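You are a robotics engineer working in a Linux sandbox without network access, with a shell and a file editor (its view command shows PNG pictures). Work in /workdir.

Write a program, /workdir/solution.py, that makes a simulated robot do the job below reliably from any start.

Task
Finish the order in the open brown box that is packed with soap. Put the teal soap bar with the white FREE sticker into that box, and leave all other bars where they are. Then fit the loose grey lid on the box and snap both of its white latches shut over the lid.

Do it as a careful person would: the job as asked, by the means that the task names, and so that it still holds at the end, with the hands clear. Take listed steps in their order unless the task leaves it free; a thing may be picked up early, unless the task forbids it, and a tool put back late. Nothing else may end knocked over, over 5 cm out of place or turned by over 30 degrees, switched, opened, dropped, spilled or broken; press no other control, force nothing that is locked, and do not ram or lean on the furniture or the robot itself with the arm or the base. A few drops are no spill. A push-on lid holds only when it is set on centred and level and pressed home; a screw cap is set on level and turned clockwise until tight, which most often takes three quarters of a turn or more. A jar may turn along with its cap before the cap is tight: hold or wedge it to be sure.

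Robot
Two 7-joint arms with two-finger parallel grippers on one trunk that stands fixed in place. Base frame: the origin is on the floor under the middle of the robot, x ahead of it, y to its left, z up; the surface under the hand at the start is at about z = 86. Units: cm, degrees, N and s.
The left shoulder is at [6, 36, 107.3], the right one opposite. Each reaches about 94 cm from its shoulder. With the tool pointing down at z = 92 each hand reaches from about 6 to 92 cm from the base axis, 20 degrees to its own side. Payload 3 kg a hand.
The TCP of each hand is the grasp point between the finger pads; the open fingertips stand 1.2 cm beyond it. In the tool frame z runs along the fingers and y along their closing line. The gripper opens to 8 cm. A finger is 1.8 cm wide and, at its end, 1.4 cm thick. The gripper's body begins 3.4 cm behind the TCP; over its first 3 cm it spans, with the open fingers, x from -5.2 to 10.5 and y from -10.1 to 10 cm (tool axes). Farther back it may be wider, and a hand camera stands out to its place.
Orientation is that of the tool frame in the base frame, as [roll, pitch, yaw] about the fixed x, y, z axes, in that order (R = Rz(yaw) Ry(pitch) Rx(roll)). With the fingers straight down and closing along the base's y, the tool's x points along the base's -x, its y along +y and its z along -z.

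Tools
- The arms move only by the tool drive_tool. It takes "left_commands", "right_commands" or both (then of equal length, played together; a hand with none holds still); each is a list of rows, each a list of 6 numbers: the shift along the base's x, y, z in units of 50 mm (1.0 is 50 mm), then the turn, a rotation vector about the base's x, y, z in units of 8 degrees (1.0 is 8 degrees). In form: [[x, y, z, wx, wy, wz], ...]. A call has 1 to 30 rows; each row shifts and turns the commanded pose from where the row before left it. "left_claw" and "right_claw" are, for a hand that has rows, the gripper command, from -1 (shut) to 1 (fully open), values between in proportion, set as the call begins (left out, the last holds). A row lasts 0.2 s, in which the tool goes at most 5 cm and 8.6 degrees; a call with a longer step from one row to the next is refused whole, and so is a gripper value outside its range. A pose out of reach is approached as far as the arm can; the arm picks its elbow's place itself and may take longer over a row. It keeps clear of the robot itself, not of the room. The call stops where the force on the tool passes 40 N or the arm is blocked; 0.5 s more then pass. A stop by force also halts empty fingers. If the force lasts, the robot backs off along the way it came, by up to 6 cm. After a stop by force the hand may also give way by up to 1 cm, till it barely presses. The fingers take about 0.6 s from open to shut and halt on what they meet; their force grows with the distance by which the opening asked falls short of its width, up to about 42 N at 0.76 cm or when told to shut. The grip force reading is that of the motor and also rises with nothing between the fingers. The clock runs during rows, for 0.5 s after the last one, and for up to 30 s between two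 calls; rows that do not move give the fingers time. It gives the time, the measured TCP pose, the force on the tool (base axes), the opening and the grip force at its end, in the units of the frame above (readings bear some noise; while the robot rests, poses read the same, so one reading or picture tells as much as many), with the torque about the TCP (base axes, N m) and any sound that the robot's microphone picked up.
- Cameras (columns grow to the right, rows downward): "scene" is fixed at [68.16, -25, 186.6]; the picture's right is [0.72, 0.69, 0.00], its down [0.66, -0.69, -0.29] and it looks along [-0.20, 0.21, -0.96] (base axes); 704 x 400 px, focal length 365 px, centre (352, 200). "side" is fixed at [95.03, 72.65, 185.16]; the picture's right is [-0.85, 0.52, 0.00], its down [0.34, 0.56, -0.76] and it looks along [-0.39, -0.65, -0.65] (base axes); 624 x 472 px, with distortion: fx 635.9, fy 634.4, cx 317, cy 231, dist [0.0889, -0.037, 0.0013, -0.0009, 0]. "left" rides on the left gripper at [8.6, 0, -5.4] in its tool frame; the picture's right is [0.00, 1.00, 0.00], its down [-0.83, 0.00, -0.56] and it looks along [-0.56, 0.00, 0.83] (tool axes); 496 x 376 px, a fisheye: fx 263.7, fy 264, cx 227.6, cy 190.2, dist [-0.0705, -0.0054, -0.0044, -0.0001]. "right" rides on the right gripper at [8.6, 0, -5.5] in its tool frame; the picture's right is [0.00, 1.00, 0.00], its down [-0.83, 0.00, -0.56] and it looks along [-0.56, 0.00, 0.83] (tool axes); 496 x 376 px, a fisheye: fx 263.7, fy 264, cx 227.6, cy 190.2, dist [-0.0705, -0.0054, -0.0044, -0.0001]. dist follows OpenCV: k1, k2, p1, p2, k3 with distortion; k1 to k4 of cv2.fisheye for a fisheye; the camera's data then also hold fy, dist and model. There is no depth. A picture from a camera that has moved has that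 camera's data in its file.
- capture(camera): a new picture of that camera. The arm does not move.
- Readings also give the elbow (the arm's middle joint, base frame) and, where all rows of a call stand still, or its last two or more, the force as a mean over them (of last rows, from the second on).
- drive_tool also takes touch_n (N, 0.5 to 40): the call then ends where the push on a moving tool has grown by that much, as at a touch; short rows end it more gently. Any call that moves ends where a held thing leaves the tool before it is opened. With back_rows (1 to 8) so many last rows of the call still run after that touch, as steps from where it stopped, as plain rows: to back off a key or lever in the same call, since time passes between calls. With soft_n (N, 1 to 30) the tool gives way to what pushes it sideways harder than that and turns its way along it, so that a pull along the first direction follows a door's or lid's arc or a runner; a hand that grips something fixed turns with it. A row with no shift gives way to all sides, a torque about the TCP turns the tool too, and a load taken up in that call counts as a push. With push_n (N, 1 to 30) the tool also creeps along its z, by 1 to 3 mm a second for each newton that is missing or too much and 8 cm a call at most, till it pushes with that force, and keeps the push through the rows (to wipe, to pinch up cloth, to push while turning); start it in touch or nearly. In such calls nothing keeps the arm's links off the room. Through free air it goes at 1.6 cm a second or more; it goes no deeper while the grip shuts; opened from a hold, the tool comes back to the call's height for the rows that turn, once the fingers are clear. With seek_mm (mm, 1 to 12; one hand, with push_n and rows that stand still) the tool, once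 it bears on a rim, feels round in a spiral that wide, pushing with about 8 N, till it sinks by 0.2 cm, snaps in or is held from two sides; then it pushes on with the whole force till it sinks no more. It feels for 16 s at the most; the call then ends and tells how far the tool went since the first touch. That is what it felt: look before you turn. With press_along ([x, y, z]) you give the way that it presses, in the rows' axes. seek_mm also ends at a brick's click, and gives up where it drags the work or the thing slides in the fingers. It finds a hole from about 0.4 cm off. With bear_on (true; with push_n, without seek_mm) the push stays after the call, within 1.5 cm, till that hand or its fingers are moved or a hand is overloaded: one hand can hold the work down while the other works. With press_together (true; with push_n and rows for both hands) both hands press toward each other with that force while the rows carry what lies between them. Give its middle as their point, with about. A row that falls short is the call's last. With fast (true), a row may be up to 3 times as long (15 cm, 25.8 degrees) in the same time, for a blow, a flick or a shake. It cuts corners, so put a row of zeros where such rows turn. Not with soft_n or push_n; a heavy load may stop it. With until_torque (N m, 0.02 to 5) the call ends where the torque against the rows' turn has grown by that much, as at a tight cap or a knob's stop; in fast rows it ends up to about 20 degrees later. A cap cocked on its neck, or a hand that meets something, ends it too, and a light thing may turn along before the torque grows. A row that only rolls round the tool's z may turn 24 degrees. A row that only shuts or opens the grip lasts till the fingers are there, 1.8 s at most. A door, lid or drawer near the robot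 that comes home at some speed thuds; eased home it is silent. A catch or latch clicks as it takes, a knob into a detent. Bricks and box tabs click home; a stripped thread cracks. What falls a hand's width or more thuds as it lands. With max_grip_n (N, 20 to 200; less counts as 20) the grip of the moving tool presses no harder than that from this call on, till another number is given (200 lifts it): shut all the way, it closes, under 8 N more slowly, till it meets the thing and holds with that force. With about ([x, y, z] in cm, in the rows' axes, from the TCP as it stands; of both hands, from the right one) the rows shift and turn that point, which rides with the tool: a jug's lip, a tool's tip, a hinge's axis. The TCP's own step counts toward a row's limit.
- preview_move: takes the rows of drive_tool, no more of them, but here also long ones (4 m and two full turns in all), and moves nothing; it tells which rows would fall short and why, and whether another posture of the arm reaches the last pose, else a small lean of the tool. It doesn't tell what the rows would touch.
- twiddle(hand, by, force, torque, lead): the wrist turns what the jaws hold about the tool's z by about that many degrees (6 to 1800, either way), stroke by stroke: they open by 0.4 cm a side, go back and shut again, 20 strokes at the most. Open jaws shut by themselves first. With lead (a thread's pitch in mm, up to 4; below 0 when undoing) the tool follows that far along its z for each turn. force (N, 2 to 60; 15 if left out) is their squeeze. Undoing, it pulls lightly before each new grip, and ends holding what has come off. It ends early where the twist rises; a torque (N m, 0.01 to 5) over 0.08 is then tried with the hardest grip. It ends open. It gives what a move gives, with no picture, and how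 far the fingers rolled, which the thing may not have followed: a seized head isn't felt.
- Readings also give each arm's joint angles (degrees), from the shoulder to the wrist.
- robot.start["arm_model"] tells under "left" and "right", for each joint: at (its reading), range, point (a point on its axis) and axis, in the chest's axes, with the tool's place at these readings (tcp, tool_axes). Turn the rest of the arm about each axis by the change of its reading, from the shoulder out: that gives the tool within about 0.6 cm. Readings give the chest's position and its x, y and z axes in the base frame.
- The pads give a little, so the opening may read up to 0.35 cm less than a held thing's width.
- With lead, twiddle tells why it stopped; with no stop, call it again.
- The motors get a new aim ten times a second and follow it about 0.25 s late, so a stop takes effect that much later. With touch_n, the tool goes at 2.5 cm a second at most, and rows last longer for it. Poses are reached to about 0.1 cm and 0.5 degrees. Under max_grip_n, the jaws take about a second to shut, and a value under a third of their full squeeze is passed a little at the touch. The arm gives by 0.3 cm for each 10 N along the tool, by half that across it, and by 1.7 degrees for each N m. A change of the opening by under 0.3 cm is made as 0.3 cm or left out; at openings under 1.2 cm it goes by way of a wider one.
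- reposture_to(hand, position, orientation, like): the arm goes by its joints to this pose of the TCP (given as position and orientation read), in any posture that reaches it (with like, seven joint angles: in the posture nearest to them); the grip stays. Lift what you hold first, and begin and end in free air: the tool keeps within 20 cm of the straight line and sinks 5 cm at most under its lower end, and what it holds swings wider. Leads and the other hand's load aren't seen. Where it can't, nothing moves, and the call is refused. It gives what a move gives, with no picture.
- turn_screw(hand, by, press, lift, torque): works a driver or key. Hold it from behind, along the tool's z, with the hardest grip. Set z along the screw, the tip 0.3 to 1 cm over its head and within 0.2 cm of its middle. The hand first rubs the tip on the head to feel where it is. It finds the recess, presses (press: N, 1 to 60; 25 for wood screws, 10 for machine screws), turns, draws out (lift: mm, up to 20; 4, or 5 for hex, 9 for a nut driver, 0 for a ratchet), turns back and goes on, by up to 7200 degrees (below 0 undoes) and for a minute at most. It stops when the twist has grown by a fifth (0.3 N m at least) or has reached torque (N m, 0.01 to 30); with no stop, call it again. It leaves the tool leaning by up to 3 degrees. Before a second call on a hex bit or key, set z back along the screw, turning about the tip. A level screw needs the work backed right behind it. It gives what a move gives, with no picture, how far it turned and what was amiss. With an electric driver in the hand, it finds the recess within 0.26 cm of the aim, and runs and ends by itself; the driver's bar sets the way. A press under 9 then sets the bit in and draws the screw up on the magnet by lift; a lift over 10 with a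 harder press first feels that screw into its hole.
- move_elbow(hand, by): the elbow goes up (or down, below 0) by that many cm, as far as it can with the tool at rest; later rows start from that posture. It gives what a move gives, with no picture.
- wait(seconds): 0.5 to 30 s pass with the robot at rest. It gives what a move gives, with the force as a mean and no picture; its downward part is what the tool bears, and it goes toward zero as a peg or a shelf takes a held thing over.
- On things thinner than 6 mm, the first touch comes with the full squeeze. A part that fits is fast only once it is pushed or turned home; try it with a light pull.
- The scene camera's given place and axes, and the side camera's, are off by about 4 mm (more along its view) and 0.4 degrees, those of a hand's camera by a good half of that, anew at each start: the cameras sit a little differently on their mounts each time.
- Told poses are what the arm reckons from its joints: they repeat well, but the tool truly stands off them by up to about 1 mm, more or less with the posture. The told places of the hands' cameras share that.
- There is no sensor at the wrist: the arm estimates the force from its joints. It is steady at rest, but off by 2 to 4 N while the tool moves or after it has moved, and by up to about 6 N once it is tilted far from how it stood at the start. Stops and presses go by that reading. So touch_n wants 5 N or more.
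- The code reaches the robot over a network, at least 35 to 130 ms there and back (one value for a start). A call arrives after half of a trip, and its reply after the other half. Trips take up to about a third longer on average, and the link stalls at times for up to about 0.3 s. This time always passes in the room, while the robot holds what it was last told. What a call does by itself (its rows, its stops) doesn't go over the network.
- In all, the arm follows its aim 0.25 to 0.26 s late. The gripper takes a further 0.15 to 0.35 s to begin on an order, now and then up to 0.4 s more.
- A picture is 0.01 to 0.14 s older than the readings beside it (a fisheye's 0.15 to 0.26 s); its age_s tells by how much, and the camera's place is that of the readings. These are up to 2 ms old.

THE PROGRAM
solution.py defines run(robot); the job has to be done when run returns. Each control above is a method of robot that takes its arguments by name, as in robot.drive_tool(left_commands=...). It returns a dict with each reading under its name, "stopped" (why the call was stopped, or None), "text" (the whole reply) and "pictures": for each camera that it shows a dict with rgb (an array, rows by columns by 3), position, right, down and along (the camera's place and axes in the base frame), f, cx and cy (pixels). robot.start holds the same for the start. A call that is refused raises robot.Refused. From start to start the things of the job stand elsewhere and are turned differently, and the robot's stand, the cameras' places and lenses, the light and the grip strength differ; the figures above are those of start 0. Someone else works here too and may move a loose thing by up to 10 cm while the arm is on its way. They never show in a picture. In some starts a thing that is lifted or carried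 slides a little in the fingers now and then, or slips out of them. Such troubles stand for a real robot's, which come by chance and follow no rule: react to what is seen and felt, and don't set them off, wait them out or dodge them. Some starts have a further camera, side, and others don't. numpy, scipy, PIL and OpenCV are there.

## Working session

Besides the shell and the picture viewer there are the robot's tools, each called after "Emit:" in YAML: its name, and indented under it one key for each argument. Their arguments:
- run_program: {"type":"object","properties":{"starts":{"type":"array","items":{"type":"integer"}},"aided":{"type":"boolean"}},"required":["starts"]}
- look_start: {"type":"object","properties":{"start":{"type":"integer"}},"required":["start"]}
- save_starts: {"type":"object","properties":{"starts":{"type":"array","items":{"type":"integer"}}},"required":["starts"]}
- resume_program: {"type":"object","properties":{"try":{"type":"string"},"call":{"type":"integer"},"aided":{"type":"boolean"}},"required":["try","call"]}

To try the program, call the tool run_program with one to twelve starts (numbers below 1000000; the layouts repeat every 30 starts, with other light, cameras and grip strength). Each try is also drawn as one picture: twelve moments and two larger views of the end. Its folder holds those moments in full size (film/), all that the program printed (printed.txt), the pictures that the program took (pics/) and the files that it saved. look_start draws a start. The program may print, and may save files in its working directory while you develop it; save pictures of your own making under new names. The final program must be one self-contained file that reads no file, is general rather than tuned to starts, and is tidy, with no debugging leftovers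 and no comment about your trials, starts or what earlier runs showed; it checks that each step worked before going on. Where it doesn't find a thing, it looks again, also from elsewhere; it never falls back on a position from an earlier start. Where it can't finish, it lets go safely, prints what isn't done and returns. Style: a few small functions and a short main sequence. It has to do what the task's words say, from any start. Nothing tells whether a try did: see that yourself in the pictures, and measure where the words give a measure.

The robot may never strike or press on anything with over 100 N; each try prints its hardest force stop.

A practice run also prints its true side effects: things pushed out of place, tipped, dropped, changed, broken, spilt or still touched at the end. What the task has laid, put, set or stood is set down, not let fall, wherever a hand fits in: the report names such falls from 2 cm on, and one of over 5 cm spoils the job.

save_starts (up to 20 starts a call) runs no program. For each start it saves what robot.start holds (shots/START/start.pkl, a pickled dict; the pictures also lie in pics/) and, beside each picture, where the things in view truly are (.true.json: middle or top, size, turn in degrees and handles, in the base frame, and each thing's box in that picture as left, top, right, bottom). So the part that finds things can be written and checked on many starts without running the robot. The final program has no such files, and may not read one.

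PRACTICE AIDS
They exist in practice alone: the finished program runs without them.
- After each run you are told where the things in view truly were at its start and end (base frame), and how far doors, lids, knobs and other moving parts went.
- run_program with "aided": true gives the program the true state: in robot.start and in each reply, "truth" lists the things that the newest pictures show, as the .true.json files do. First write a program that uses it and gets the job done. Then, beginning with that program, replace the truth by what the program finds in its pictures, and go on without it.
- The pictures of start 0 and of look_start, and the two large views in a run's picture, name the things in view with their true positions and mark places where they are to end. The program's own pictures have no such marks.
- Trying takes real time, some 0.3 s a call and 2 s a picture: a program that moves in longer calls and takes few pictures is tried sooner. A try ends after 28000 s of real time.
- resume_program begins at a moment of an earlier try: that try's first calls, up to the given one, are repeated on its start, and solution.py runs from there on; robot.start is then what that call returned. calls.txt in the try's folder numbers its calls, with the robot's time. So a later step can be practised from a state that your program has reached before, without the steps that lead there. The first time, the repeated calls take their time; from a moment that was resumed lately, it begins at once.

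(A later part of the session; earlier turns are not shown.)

Emit:
run_program:
  starts: [1506,1540,1573,1604,1636,1669,1701,1733,1766,1797,1828,1832]

```text
start 1506: the program ran to its end; ended at 315 s after 148 calls; force stops 0; side effects: none; picture: runs/026_start1506/film.png
truly, at the start (base frame, cm): stickered soap bar middle [44.4, 23.7, 87.0], turned -150.0 degrees; storage box middle [63.7, -13.2, 93.0], turned -88.0 degrees; left box-one latch middle [63.1, 1.6, 98.2], turned to 170.0 degrees (shut 0.0, open 170.0); right box-one latch middle [64.2, -28.1, 98.2], turned to 170.0 degrees (shut 0.0, open 170.0); soap bar middle [61.2, -7.3, 93.6], turned -88.0 degrees; soap bar middle [68.4, -7.0, 93.7], turned -89.0 degrees; soap bar middle [61.6, -18.9, 93.6], turned -87.0 degrees; soap bar middle [60.5, -7.5, 91.5], turned -88.0 degrees; soap bar middle [68.0, -7.2, 91.6], turned -89.0 degrees; soap bar middle [61.0, -19.1, 91.5], turned -88.0 degrees; soap bar middle [60.1, -7.6, 89.4], turned -88.0 degrees; soap bar middle [67.6, -7.2, 89.5], turned -90.0 degrees; soap bar middle [60.6, -19.2, 89.4], turned -88.0 degrees; soap bar middle [59.8, -7.6, 87.3], turned -88.0 degrees; soap bar middle [78.8, 9.7, 87.0], turned -89.0 degrees; soap bar middle [67.2, -7.3, 87.4], turned -89.0 degrees
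truly, at the end (base frame, cm): stickered soap bar middle [61.0, -8.4, 95.7], turned -88.0 degrees; storage box middle [63.7, -13.3, 93.0], turned -88.0 degrees; left box-one latch middle [63.2, 0.5, 100.1], turned to -0.0 degrees (shut 0.0, open 170.0); right box-one latch middle [64.2, -27.1, 100.1], turned to -0.0 degrees (shut 0.0, open 170.0); box lid middle [63.7, -13.3, 99.6], turned -88.0 degrees; soap bar middle [61.3, -7.3, 93.6], turned -88.0 degrees; soap bar middle [61.6, -18.9, 93.6], turned -87.0 degrees; soap bar middle [68.4, -7.0, 93.6], turned -89.0 degrees; soap bar middle [68.8, -18.7, 93.6], turned -87.0 degrees; soap bar middle [68.4, -18.9, 91.5], turned -87.0 degrees; soap bar middle [60.6, -19.2, 89.4], turned -88.0 degrees; soap bar middle [60.2, -19.2, 87.3], turned -88.0 degrees; soap bar middle [78.8, 9.7, 87.0], turned -89.0 degrees
truly, parts that move: left box-one latch turns from 0 (shut) to 170 (open) degrees: 170 at the start, -0 to 170 on the way, -0 at the end; right box-one latch turns from 0 (shut) to 170 (open) degrees: 170 at the start, -0 to 170 on the way, -0 at the end
pack_bar: what the left hand held slipped out
pack_bar: what the left hand held slipped out
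Done.

start 1540: the program ran to its end; ended at 251 s after 119 calls; force stops 0; side effects: none; picture: runs/026_start1540/film.png
truly, at the start (base frame, cm): stickered soap bar middle [38.7, 24.3, 87.0], turned -144.0 degrees; storage box middle [68.7, -13.2, 93.0], turned -88.0 degrees; left box-one latch middle [68.1, 1.6, 98.2], turned to 170.0 degrees (shut 0.0, open 170.0); right box-one latch middle [69.2, -28.1, 98.2], turned to 170.0 degrees (shut 0.0, open 170.0); soap bar middle [66.6, -18.9, 93.6], turned -87.0 degrees; soap bar middle [66.2, -7.3, 93.6], turned -88.0 degrees; soap bar middle [66.0, -19.1, 91.5], turned -88.0 degrees; soap bar middle [65.5, -7.5, 91.5], turned -88.0 degrees; soap bar middle [73.4, -7.0, 93.7], turned -89.0 degrees; soap bar middle [65.6, -19.2, 89.4], turned -88.0 degrees; soap bar middle [73.9, -18.7, 93.7], turned -86.0 degrees; soap bar middle [65.1, -7.6, 89.4], turned -88.0 degrees
truly, at the end (base frame, cm): stickered soap bar middle [66.0, -8.4, 95.7], turned -88.0 degrees; storage box middle [68.7, -13.3, 93.0], turned -88.0 degrees; left box-one latch middle [68.2, 0.6, 100.1], turned to -0.0 degrees (shut 0.0, open 170.0); right box-one latch middle [69.2, -27.1, 100.1], turned to -0.0 degrees (shut 0.0, open 170.0); box lid middle [68.7, -13.3, 99.6], turned -88.0 degrees; soap bar middle [66.6, -18.9, 93.6], turned -87.0 degrees; soap bar middle [66.3, -7.3, 93.6], turned -88.0 degrees; soap bar middle [73.8, -18.8, 93.6], turned -87.0 degrees; soap bar middle [73.3, -7.0, 93.6], turned -89.0 degrees; soap bar middle [66.0, -19.1, 91.5], turned -88.0 degrees; soap bar middle [65.6, -7.5, 91.5], turned -88.0 degrees; soap bar middle [73.4, -18.9, 91.5], turned -87.0 degrees; soap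 bar middle [73.0, -7.2, 91.5], turned -88.0 degrees; soap bar middle [73.0, -19.0, 89.4], turned -87.0 degrees; soap bar middle [72.5, -7.2, 89.4], turned -89.0 degrees; soap bar middle [72.6, -18.9, 87.3], turned -87.0 degrees
truly, parts that move: left box-one latch turns from 0 (shut) to 170 (open) degrees: 170 at the start, -0 to 170 on the way, -0 at the end; right box-one latch turns from 0 (shut) to 170 (open) degrees: 170 at the start, -0 to 170 on the way, -0 at the end
pack_bar: what the left hand held slipped out
Done.

start 1573: the program ran to its end; ended at 196 s after 97 calls; force stops 0; side effects: none; picture: runs/026_start1573/film.png
truly, at the start (base frame, cm): stickered soap bar middle [29.9, 28.0, 87.0], turned -89.0 degrees; storage box middle [63.7, -3.2, 93.0], turned -88.0 degrees; left box-one latch middle [63.1, 11.6, 98.2], turned to 170.0 degrees (shut 0.0, open 170.0); right box-one latch middle [64.2, -18.1, 98.2], turned to 170.0 degrees (shut 0.0, open 170.0); soap bar middle [61.2, 2.7, 93.6], turned -88.0 degrees; soap bar middle [61.6, -8.9, 93.6], turned -87.0 degrees; soap bar middle [68.4, 3.0, 93.7], turned -89.0 degrees; soap bar middle [60.5, 2.5, 91.5], turned -88.0 degrees; soap bar middle [61.0, -9.1, 91.5], turned -88.0 degrees; soap bar middle [68.0, 2.8, 91.6], turned -89.0 degrees; soap bar middle [68.9, -8.7, 93.7], turned -86.0 degrees; soap bar middle [78.8, 19.7, 87.0], turned -89.0 degrees; soap bar middle [60.1, 2.4, 89.4], turned -88.0 degrees; soap bar middle [60.6, -9.2, 89.4], turned -88.0 degrees; soap bar middle [67.6, 2.8, 89.5], turned -90.0 degrees
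truly, at the end (base frame, cm): stickered soap bar middle [61.4, -8.1, 95.7], turned -88.0 degrees; storage box middle [63.7, -3.2, 93.0], turned -88.0 degrees; left box-one latch middle [63.2, 10.6, 100.1], turned to -0.0 degrees (shut 0.0, open 170.0); right box-one latch middle [64.2, -17.0, 100.1], turned to -0.0 degrees (shut 0.0, open 170.0); box lid middle [63.7, -3.2, 99.6], turned -88.0 degrees; soap bar middle [61.2, 2.7, 93.6], turned -88.0 degrees; soap bar middle [61.6, -8.9, 93.6], turned -87.0 degrees; soap bar middle [68.4, 3.0, 93.6], turned -89.0 degrees; soap bar middle [68.8, -8.7, 93.6], turned -87.0 degrees; soap bar middle [61.0, -9.1, 91.5], turned -88.0 degrees; soap bar middle [68.4, -8.9, 91.5], turned -87.0 degrees; soap bar middle [60.6, -9.2, 89.4], turned -88.0 degrees; soap bar middle [60.1, 2.4, 89.4], turned -88.0 degrees; soap bar middle [60.2, -9.1, 87.3], turned -88.0 degrees; soap bar middle [59.8, 2.4, 87.3], turned -88.0 degrees; soap bar middle [78.8, 19.7, 87.0], turned -89.0 degrees
truly, parts that move: left box-one latch turns from 0 (shut) to 170 (open) degrees: 170 at the start, -0 to 170 on the way, -0 at the end; right box-one latch turns from 0 (shut) to 170 (open) degrees: 170 at the start, -0 to 170 on the way, -0 at the end; right box-two latch turns from 0 (shut) to 170 (open) degrees: -0 at the start, -0 to -0 on the way, -0 at the end
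Done.

start 1604: the program ran to its end; ended at 178 s after 90 calls; force stops 0; side effects: none; picture: runs/026_start1604/film.png
truly, at the start (base frame, cm): stickered soap bar middle [45.3, 26.2, 87.0], turned 97.0 degrees; storage box middle [63.7, -3.3, 93.0], turned -88.0 degrees; left box-one latch middle [63.1, 11.6, 98.2], turned to 170.0 degrees (shut 0.0, open 170.0); right box-one latch middle [64.2, -18.1, 98.2], turned to 170.0 degrees (shut 0.0, open 170.0); soap bar middle [61.6, -8.9, 93.6], turned -87.0 degrees; soap bar middle [61.0, -9.1, 91.5], turned -88.0 degrees; soap bar middle [68.9, -8.7, 93.7], turned -86.0 degrees; soap bar middle [60.6, -9.2, 89.4], turned -88.0 degrees; soap bar middle [68.5, -8.9, 91.6], turned -87.0 degrees; soap bar middle [60.2, -9.2, 87.3], turned -88.0 degrees; soap bar middle [68.1, -9.0, 89.5], turned -87.0 degrees; soap bar middle [61.2, 2.6, 93.6], turned -88.0 degrees; soap bar middle [60.5, 2.5, 91.5], turned -88.0 degrees
truly, at the end (base frame, cm): stickered soap bar middle [61.0, 1.7, 95.7], turned 92.0 degrees; storage box middle [63.7, -3.3, 93.0], turned -88.0 degrees; left box-one latch middle [63.1, 10.5, 100.1], turned to -0.0 degrees (shut 0.0, open 170.0); right box-one latch middle [64.2, -17.1, 100.1], turned to -0.0 degrees (shut 0.0, open 170.0); box lid middle [63.7, -3.3, 99.6], turned -88.0 degrees; soap bar middle [61.6, -9.0, 93.6], turned -87.0 degrees; soap bar middle [61.2, 2.6, 93.6], turned -88.0 degrees; soap bar middle [68.8, -8.7, 93.6], turned -87.0 degrees; soap bar middle [68.4, 3.0, 93.6], turned -89.0 degrees; soap bar middle [61.0, -9.1, 91.5], turned -88.0 degrees; soap bar middle [60.5, 2.5, 91.5], turned -88.0 degrees; soap bar middle [68.4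, -8.9, 91.5], turned -87.0 degrees; soap bar middle [60.6, -9.2, 89.4], turned -88.0 degrees; soap bar middle [60.1, 2.4, 89.4], turned -88.0 degrees; soap bar middle [60.2, -9.2, 87.3], turned -88.0 degrees; soap bar middle [59.8, 2.3, 87.3], turned -88.0 degrees
truly, parts that move: left box-one latch turns from 0 (shut) to 170 (open) degrees: 170 at the start, -0 to 170 on the way, -0 at the end; right box-one latch turns from 0 (shut) to 170 (open) degrees: 170 at the start, -0 to 170 on the way, -0 at the end
Done.

start 1636: the program ran to its end; ended at 186 s after 91 calls; force stops 0; side effects: none; picture: runs/026_start1636/film.png
truly, at the start (base frame, cm): stickered soap bar middle [38.6, 26.8, 87.0], turned -53.0 degrees; storage box middle [63.7, -13.2, 93.0], turned -88.0 degrees; left box-one latch middle [63.1, 1.6, 98.2], turned to 170.0 degrees (shut 0.0, open 170.0); right box-one latch middle [64.2, -28.1, 98.2], turned to 170.0 degrees (shut 0.0, open 170.0); soap bar middle [61.6, -18.9, 93.6], turned -87.0 degrees; soap bar middle [61.0, -19.1, 91.5], turned -88.0 degrees; soap bar middle [68.9, -18.7, 93.7], turned -86.0 degrees; soap bar middle [60.6, -19.2, 89.4], turned -88.0 degrees; soap bar middle [68.5, -18.9, 91.6], turned -87.0 degrees; soap bar middle [60.2, -19.2, 87.3], turned -88.0 degrees; soap bar middle [68.1, -19.0, 89.5], turned -87.0 degrees; soap bar middle [61.2, -7.3, 93.6], turned -88.0 degrees; soap bar middle [60.5, -7.5, 91.5], turned -88.0 degrees; soap bar middle [68.4, -7.0, 93.7], turned -89.0 degrees
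truly, at the end (base frame, cm): stickered soap bar middle [60.8, -8.1, 95.7], turned -88.0 degrees; storage box middle [63.7, -13.3, 93.0], turned -88.0 degrees; left box-one latch middle [63.1, 0.6, 100.1], turned to -0.0 degrees (shut 0.0, open 170.0); right box-one latch middle [64.2, -27.1, 100.1], turned to -0.0 degrees (shut 0.0, open 170.0); box lid middle [63.7, -13.3, 99.6], turned -88.0 degrees; soap bar middle [61.2, -7.3, 93.6], turned -88.0 degrees; soap bar middle [61.6, -18.9, 93.6], turned -87.0 degrees; soap bar middle [68.4, -7.0, 93.6], turned -89.0 degrees; soap bar middle [68.8, -18.7, 93.6], turned -87.0 degrees; soap bar middle [68.4, -18.9, 91.5], turned -87.0 degrees; soap bar middle [60.6, -19.2, 89.4], turned -88.0 degrees; soap bar middle [60.1, -7.6, 89.4], turned -88.0 degrees; soap bar middle [60.2, -19.2, 87.3], turned -88.0 degrees; soap bar middle [59.7, -7.6, 87.3], turned -88.0 degrees; soap bar middle [78.8, 9.7, 87.0], turned -89.0 degrees
truly, parts that move: left box-one latch turns from 0 (shut) to 170 (open) degrees: 170 at the start, -0 to 170 on the way, -0 at the end; right box-one latch turns from 0 (shut) to 170 (open) degrees: 170 at the start, -0 to 170 on the way, -0 at the end
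Done.

start 1669: the program ran to its end; ended at 436 s after 208 calls; force stops 0; side effects: none; picture: runs/026_start1669/film.png
truly, at the start (base frame, cm): stickered soap bar middle [51.1, 33.0, 87.0], turned -91.0 degrees; storage box middle [73.7, -8.2, 93.0], turned -88.0 degrees; left box-one latch middle [73.1, 6.6, 98.2], turned to 170.0 degrees (shut 0.0, open 170.0); right box-one latch middle [74.2, -23.1, 98.2], turned to 170.0 degrees (shut 0.0, open 170.0); soap bar middle [71.6, -13.9, 93.6], turned -87.0 degrees; soap bar middle [71.0, -14.1, 91.5], turned -88.0 degrees; soap bar middle [70.6, -14.2, 89.4], turned -88.0 degrees; soap bar middle [78.9, -13.7, 93.7], turned -86.0 degrees
truly, at the end (base frame, cm): stickered soap bar middle [70.9, -3.4, 95.7], turned -88.0 degrees; storage box middle [73.7, -8.2, 93.0], turned -88.0 degrees; left box-one latch middle [73.1, 5.6, 100.1], turned to -0.0 degrees (shut 0.0, open 170.0); right box-one latch middle [74.2, -22.0, 100.1], turned to -0.0 degrees (shut 0.0, open 170.0); box lid middle [73.7, -8.2, 99.6], turned -87.0 degrees; soap bar middle [71.2, -2.3, 93.6], turned -88.0 degrees; soap bar middle [71.6, -13.9, 93.6], turned -87.0 degrees; soap bar middle [78.8, -13.7, 93.6], turned -87.0 degrees; soap bar middle [78.4, -2.0, 93.6], turned -89.0 degrees; soap bar middle [71.0, -14.1, 91.5], turned -88.0 degrees; soap bar middle [70.5, -2.5, 91.5], turned -88.0 degrees; soap bar middle [78.4, -13.9, 91.5], turned -87.0 degrees; soap bar middle [78.0, -2.2, 91.5], turned -88.0 degrees; soap bar middle [78.0, -13.9, 89.4], turned -87.0 degrees; soap bar middle [77.6, -2.2, 89.4], turned -89.0 degrees; soap bar middle [77.6, -13.9, 87.3], turned -87.0 degrees
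truly, parts that move: left box-one latch turns from 0 (shut) to 170 (open) degrees: 170 at the start, -0 to 170 on the way, -0 at the end; right box-one latch turns from 0 (shut) to 170 (open) degrees: 170 at the start, -0 to 170 on the way, -0 at the end
pack_bar: what the left hand held slipped out
pack_bar: what the left hand held slipped out
pack_bar: what the left hand held slipped out
pack_bar: what the left hand held slipped out
Done.

start 1701: the program ran to its end; ended at 184 s after 94 calls; force stops 0; side effects: none; picture: runs/026_start1701/film.png
truly, at the start (base frame, cm): stickered soap bar middle [48.7, 37.0, 87.0], turned -126.0 degrees; storage box middle [68.7, -13.3, 93.0], turned -88.0 degrees; left box-one latch middle [68.1, 1.6, 98.2], turned to 170.0 degrees (shut 0.0, open 170.0); right box-one latch middle [69.2, -28.1, 98.2], turned to 170.0 degrees (shut 0.0, open 170.0); soap bar middle [66.2, -7.4, 93.6], turned -88.0 degrees; soap bar middle [66.6, -18.9, 93.6], turned -87.0 degrees; soap bar middle [65.5, -7.5, 91.5], turned -88.0 degrees
truly, at the end (base frame, cm): stickered soap bar middle [66.1, -8.2, 95.7], turned -88.0 degrees; storage box middle [68.7, -13.2, 93.0], turned -88.0 degrees; left box-one latch middle [68.2, 0.6, 100.1], turned to -0.0 degrees (shut 0.0, open 170.0); right box-one latch middle [69.2, -27.0, 100.1], turned to -0.0 degrees (shut 0.0, open 170.0); box lid middle [68.7, -13.2, 99.6], turned -88.0 degrees; soap bar middle [66.6, -18.9, 93.6], turned -87.0 degrees; soap bar middle [66.2, -7.3, 93.6], turned -88.0 degrees; soap bar middle [73.8, -18.7, 93.6], turned -87.0 degrees; soap bar middle [73.4, -7.0, 93.6], turned -89.0 degrees; soap bar middle [66.0, -19.1,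 91.5], turned -88.0 degrees; soap bar middle [73.4, -18.9, 91.5], turned -87.0 degrees; soap bar middle [73.0, -18.9, 89.4], turned -87.0 degrees; soap bar middle [72.6, -18.9, 87.3], turned -87.0 degrees; soap bar middle [83.8, 9.7, 87.0], turned -89.0 degrees
truly, parts that move: left box-one latch turns from 0 (shut) to 170 (open) degrees: 170 at the start, -0 to 170 on the way, -0 at the end; right box-one latch turns from 0 (shut) to 170 (open) degrees: 170 at the start, -0 to 170 on the way, -0 at the end
Done.

start 1733: the program ran to its end; ended at 188 s after 97 calls; force stops 0; side effects: none; picture: runs/026_start1733/film.png
truly, at the start (base frame, cm): stickered soap bar middle [39.5, 28.4, 87.0], turned 130.0 degrees; storage box middle [68.7, -13.3, 93.0], turned -88.0 degrees; left box-one latch middle [68.1, 1.6, 98.2], turned to 170.0 degrees (shut 0.0, open 170.0); right box-one latch middle [69.2, -28.1, 98.2], turned to 170.0 degrees (shut 0.0, open 170.0); soap bar middle [66.6, -18.9, 93.6], turned -87.0 degrees; soap bar middle [66.0, -19.1, 91.5], turned -88.0 degrees; soap bar middle [73.8, -18.7, 93.7], turned -86.0 degrees; soap bar middle [65.6, -19.2, 89.4], turned -88.0 degrees; soap bar middle [66.2, -7.4, 93.6], turned -88.0 degrees; soap bar middle [73.5, -18.9, 91.6], turned -87.0 degrees; soap bar middle [65.2, -19.2, 87.3], turned -88.0 degrees; soap bar middle [65.5, -7.5, 91.5], turned -88.0 degrees; soap bar middle [73.4, -7.0, 93.7], turned -89.0 degrees; soap bar middle [65.1, -7.6, 89.4], turned -88.0 degrees; soap bar middle [73.0, -7.2, 91.6], turned -89.0 degrees
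truly, at the end (base frame, cm): stickered soap bar middle [65.8, -8.5, 95.7], turned 92.0 degrees; storage box middle [68.7, -13.3, 93.0], turned -88.0 degrees; left box-one latch middle [68.1, 0.5, 100.1], turned to -0.0 degrees (shut 0.0, open 170.0); right box-one latch middle [69.2, -27.1, 100.1], turned to -0.0 degrees (shut 0.0, open 170.0); box lid middle [68.7, -13.3, 99.6], turned -88.0 degrees; soap bar middle [66.2, -7.4, 93.6], turned -88.0 degrees; soap bar middle [66.6, -19.0, 93.6], turned -87.0 degrees; soap bar middle [73.4, -7.0, 93.6], turned -89.0 degrees; soap bar middle [73.8, -18.7, 93.6], turned -87.0 degrees; soap bar middle [65.5, -7.5, 91.5], turned -88.0 degrees; soap bar middle [66.0, -19.1, 91.5], turned -88.0 degrees; soap bar middle [73.0, -7.2, 91.5], turned -88.0 degrees; soap bar middle [65.1, -7.6, 89.4], turned -88.0 degrees; soap bar middle [65.6, -19.2, 89.4], turned -88.0 degrees; soap bar middle [64.7, -7.6, 87.3], turned -88.0 degrees; soap bar middle [65.2, -19.2, 87.3], turned -88.0 degrees
truly, parts that move: left box-one latch turns from 0 (shut) to 170 (open) degrees: 170 at the start, -0 to 170 on the way, -0 at the end; right box-one latch turns from 0 (shut) to 170 (open) degrees: 170 at the start, -0 to 170 on the way, -0 at the end
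Done.

start 1766: the program ran to its end; ended at 186 s after 92 calls; force stops 0; side effects: none; picture: runs/026_start1766/film.png
truly, at the start (base frame, cm): stickered soap bar middle [51.0, 43.8, 87.0], turned -115.0 degrees; storage box middle [73.7, -8.3, 93.0], turned -88.0 degrees; left box-one latch middle [73.1, 6.6, 98.2], turned to 170.0 degrees (shut 0.0, open 170.0); right box-one latch middle [74.2, -23.1, 98.2], turned to 170.0 degrees (shut 0.0, open 170.0); soap bar middle [71.2, -2.4, 93.6], turned -88.0 degrees; box lid middle [49.0, -5.0, 86.7], turned -90.0 degrees; soap bar middle [70.5, -2.5, 91.5], turned -88.0 degrees; soap bar middle [78.4, -2.0, 93.7], turned -89.0 degrees; soap bar middle [69.8, -2.6, 87.3], turned -88.0 degrees
truly, at the end (base frame, cm): stickered soap bar middle [71.0, -2.9, 95.7], turned -88.0 degrees; storage box middle [73.7, -8.1, 93.0], turned -88.0 degrees; left box-one latch middle [73.2, 5.7, 100.1], turned to -0.0 degrees (shut 0.0, open 170.0); right box-one latch middle [74.2, -21.9, 100.1], turned to -0.0 degrees (shut 0.0, open 170.0); box lid middle [73.7, -8.1, 99.6], turned -88.0 degrees; soap bar middle [71.6, -13.8, 93.6], turned -87.0 degrees; soap bar middle [71.2, -2.2, 93.6], turned -88.0 degrees; soap bar middle [78.8, -13.6, 93.6], turned -87.0 degrees; soap bar middle [78.3, -1.8, 93.6], turned -89.0 degrees; soap bar middle [71.0, -14.0, 91.5], turned -88.0 degrees; soap bar middle [70.5, -2.4, 91.5], turned -88.0 degrees; soap bar middle [78.4, -13.8, 91.5], turned -88.0 degrees; soap bar middle [77.9, -2.0, 91.5], turned -88.0 degrees; soap bar middle [70.6, -14.0, 89.4], turned -88.0 degrees; soap bar middle [70.2, -14.0, 87.3], turned -88.0 degrees; soap bar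 middle [69.8, -2.5, 87.3], turned -88.0 degrees
truly, parts that move: left box-one latch turns from 0 (shut) to 170 (open) degrees: 170 at the start, -0 to 170 on the way, -0 at the end; right box-one latch turns from 0 (shut) to 170 (open) degrees: 170 at the start, -0 to 170 on the way, -0 at the end
Done.

start 1797: the program ran to its end; ended at 303 s after 150 calls; force stops 0; side effects: none; picture: runs/026_start1797/film.png
truly, at the start (base frame, cm): stickered soap bar middle [59.6, 30.5, 87.0], turned 159.0 degrees; storage box middle [73.7, -3.3, 93.0], turned -88.0 degrees; left box-one latch middle [73.1, 11.6, 98.2], turned to 170.0 degrees (shut 0.0, open 170.0); right box-one latch middle [74.2, -18.1, 98.2], turned to 170.0 degrees (shut 0.0, open 170.0); soap bar middle [71.6, -9.0, 93.6], turned -87.0 degrees; soap bar middle [71.0, -9.1, 91.5], turned -88.0 degrees; soap bar middle [78.9, -8.7, 93.7], turned -86.0 degrees; soap bar middle [70.6, -9.2, 89.4], turned -88.0 degrees; soap bar middle [78.5, -8.9, 91.6], turned -87.0 degrees
truly, at the end (base frame, cm): stickered soap bar middle [71.0, 1.7, 95.7], turned 92.0 degrees; storage box middle [73.7, -3.2, 93.0], turned -88.0 degrees; left box-one latch middle [73.2, 10.6, 100.1], turned to -0.0 degrees (shut 0.0, open 170.0); right box-one latch middle [74.2, -17.0, 100.1], turned to -0.0 degrees (shut 0.0, open 170.0); box lid middle [73.7, -3.2, 99.6], turned -88.0 degrees; soap bar middle [71.2, 2.7, 93.6], turned -88.0 degrees; soap bar middle [71.6, -8.9, 93.6], turned -87.0 degrees; soap bar middle [78.4, 3.0, 93.6], turned -89.0 degrees; soap bar middle [78.8, -8.7, 93.6], turned -87.0 degrees; soap bar middle [71.0, -9.1, 91.5], turned -88.0 degrees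; soap bar middle [70.5, 2.5, 91.5], turned -88.0 degrees; soap bar middle [78.4, -8.8, 91.5], turned -87.0 degrees; soap bar middle [78.0, 2.9, 91.5], turned -88.0 degrees; soap bar middle [70.6, -9.1, 89.4], turned -88.0 degrees; soap bar middle [78.0, -8.9, 89.4], turned -87.0 degrees; soap bar middle [70.2, -9.1, 87.3], turned -88.0 degrees
truly, parts that move: left box-one latch turns from 0 (shut) to 170 (open) degrees: 170 at the start, -0 to 170 on the way, -0 at the end; right box-one latch turns from 0 (shut) to 170 (open) degrees: 170 at the start, -0 to 170 on the way, -0 at the end
pack_bar: what the left hand held slipped out
pack_bar: what the left hand held slipped out
Done.

start 1828: the program ran to its end; ended at 206 s after 103 calls; force stops 0; side effects: none; picture: runs/026_start1828/film.png
truly, at the start (base frame, cm): stickered soap bar middle [38.4, 19.4, 87.0], turned 61.0 degrees; storage box middle [68.7, -8.3, 93.0], turned -88.0 degrees; left box-one latch middle [68.1, 6.6, 98.2], turned to 170.0 degrees (shut 0.0, open 170.0); right box-one latch middle [69.2, -23.1, 98.2], turned to 170.0 degrees (shut 0.0, open 170.0); soap bar middle [66.6, -13.9, 93.6], turned -87.0 degrees; soap bar middle [66.0, -14.1, 91.5], turned -88.0 degrees; soap bar middle [65.6, -14.2, 89.4], turned -88.0 degrees; soap bar middle [66.2, -2.4, 93.6], turned -88.0 degrees; box lid middle [44.0, -5.0, 86.7], turned -90.0 degrees; soap bar middle [73.9, -13.7, 93.7], turned -86.0 degrees; soap bar middle [65.2, -14.2, 87.3], turned -88.0 degrees; soap bar middle [65.5, -2.5, 91.5], turned -88.0 degrees; soap bar middle [73.5, -13.9, 91.6], turned -87.0 degrees; soap bar middle [65.1, -2.6, 89.4], turned -88.0 degrees; soap bar middle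 [73.1, -14.0, 89.5], turned -87.0 degrees; soap bar middle [64.8, -2.6, 87.3], turned -88.0 degrees
truly, at the end (base frame, cm): stickered soap bar middle [65.9, -3.8, 95.7], turned 92.0 degrees; storage box middle [68.7, -8.3, 93.0], turned -88.0 degrees; left box-one latch middle [68.2, 5.5, 100.1], turned to -0.0 degrees (shut 0.0, open 170.0); right box-one latch middle [69.2, -22.1, 100.1], turned to -0.0 degrees (shut 0.0, open 170.0); box lid middle [68.7, -8.3, 99.6], turned -88.0 degrees; soap bar middle [66.3, -2.4, 93.6], turned -88.0 degrees; soap bar middle [66.6, -14.0, 93.6], turned -87.0 degrees; soap bar middle [73.4, -2.1, 93.6], turned -89.0 degrees; soap bar middle [73.8, -13.8, 93.6], turned -87.0 degrees; soap bar middle [65.6, -2.6, 91.5], turned -88.0 degrees; soap bar middle [66.0, -14.2, 91.5], turned -88.0 degrees; soap bar middle [73.4, -14.0, 91.5], turned -87.0 degrees; soap bar middle [73.0, -2.3, 91.5], turned -88.0 degrees; soap bar middle [65.2, -2.7, 89.4], turned -88.0 degrees; soap bar middle [65.6, -14.3, 89.4], turned -88.0 degrees; soap bar middle [73.0, -14.0, 89.4], turned -87.0 degrees
truly, parts that move: left box-one latch turns from 0 (shut) to 170 (open) degrees: 170 at the start, -0 to 170 on the way, -0 at the end; right box-one latch turns from 0 (shut) to 170 (open) degrees: 170 at the start, -0 to 170 on the way, -0 at the end
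Done.

start 1832: the program ran to its end; ended at 184 s after 91 calls; force stops 0; side effects: none; picture: runs/026_start1832/film.png
truly, at the start (base frame, cm): stickered soap bar middle [58.3, 36.7, 87.0], turned -146.0 degrees; storage box middle [68.7, -8.3, 93.0], turned -88.0 degrees; left box-one latch middle [68.1, 6.6, 98.2], turned to 170.0 degrees (shut 0.0, open 170.0); right box-one latch middle [69.2, -23.1, 98.2], turned to 170.0 degrees (shut 0.0, open 170.0); soap bar middle [66.6, -13.9, 93.6], turned -87.0 degrees; soap bar middle [66.0, -14.1, 91.5], turned -88.0 degrees; soap bar middle [73.9, -13.7, 93.7], turned -86.0 degrees; soap bar middle [65.6, -14.2, 89.4], turned -88.0 degrees; soap bar middle [73.5, -13.9, 91.6], turned -87.0 degrees; soap bar middle [66.2, -2.4, 93.6], turned -88.0 degrees; soap bar middle [65.2, -14.2, 87.3], turned -88.0 degrees; soap bar middle [65.5, -2.5, 91.5], turned -88.0 degrees; soap bar middle [73.1, -14.0, 89.5], turned -87.0 degrees; soap bar middle [73.4, -2.0, 93.7], turned -89.0 degrees; soap bar middle [65.1, -2.6, 89.4], turned -88.0 degrees; soap bar middle [72.6, -13.9, 87.4], turned -86.0 degrees
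truly, at the end (base frame, cm): stickered soap bar middle [65.9, -3.3, 95.7], turned -88.0 degrees; storage box middle [68.7, -8.3, 93.0], turned -88.0 degrees; left box-one latch middle [68.2, 5.5, 100.1], turned to -0.0 degrees (shut 0.0, open 170.0); right box-one latch middle [69.2, -22.1, 100.1], turned to -0.0 degrees (shut 0.0, open 170.0); box lid middle [68.7, -8.3, 99.6], turned -88.0 degrees; soap bar middle [66.2, -2.4, 93.6], turned -88.0 degrees; soap bar middle [66.6, -14.0, 93.6], turned -87.0 degrees; soap bar middle [73.4, -2.0, 93.6], turned -89.0 degrees; soap bar middle [73.8, -13.7, 93.6], turned -87.0 degrees; soap bar middle [73.4, -13.9, 91.5], turned -87.0 degrees; soap bar middle [65.6, -14.2, 89.4], turned -88.0 degrees; soap bar middle [64.8, -2.6, 87.3], turned -88.0 degrees; soap bar middle [65.2, -14.2, 87.3], turned -88.0 degrees; soap bar middle [83.8, 14.7, 87.0], turned -89.0 degrees
truly, parts that move: left box-one latch turns from 0 (shut) to 170 (open) degrees: 170 at the start, -0 to 170 on the way, -0 at the end; right box-one latch turns from 0 (shut) to 170 (open) degrees: 170 at the start, -0 to 170 on the way, -0 at the end
Done.
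```

```bash
cd /workdir; md5sum solution.py runs/025_start977/solution.py runs/026_start1832/solution.py; grep -c "slipped" runs/02[56]_*/printed.txt | grep -v ":0"; tail -qn1 runs/02[56]_*/printed.txt | sort | uniq -c; grep -n "#" solution.py | grep -v -- "-----"
```

```text
292f7db3a3e0b94af5b9d5149baac7ef  solution.py
292f7db3a3e0b94af5b9d5149baac7ef  runs/025_start977/solution.py
292f7db3a3e0b94af5b9d5149baac7ef  runs/026_start1832/solution.py
runs/025_start1158/printed.txt:2
runs/025_start1351/printed.txt:1
runs/025_start1383/printed.txt:3
runs/026_start1506/printed.txt:2
runs/026_start1540/printed.txt:1
runs/026_start1669/printed.txt:4
runs/026_start1797/printed.txt:2
     24 Done.
22:# How far x, y, z, yaw, pitch and roll of a pose may be off before it is fitted to a picture.
26:# A rounded rectangle in a thing's top. Its wall goes `drop` down and `flare` out in x and y; the
27:# middle `gap` of either end is left out.
29:# A thing counts as seen when at least the share `enough` of its outlines lies on edges of the picture.
228:    # Teal and white are alike in this mix: with the black print closed over, it shows the light alone.
```

View /workdir/runs/026_start1669/film.png

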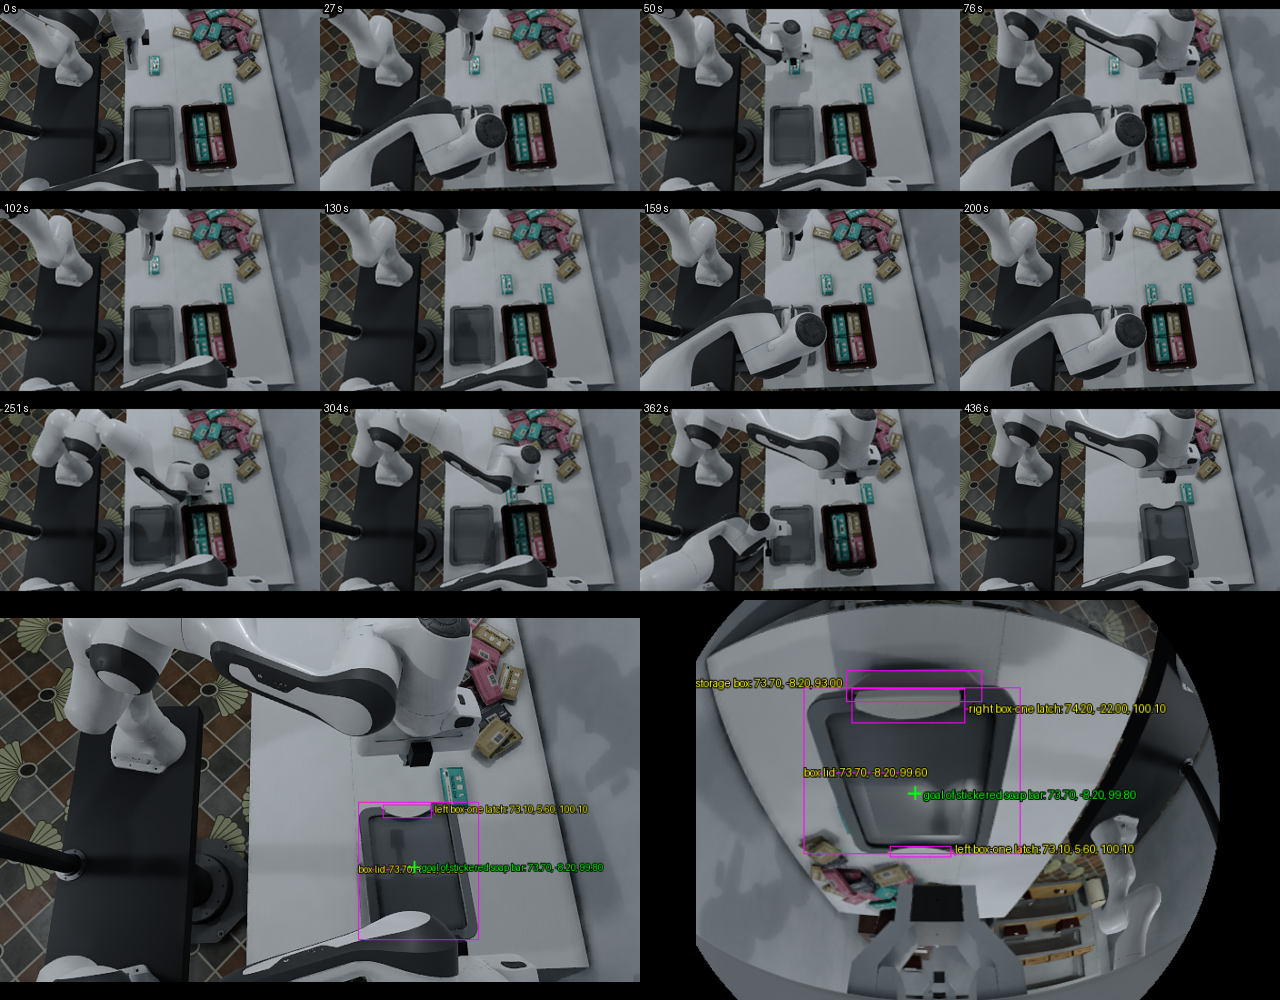

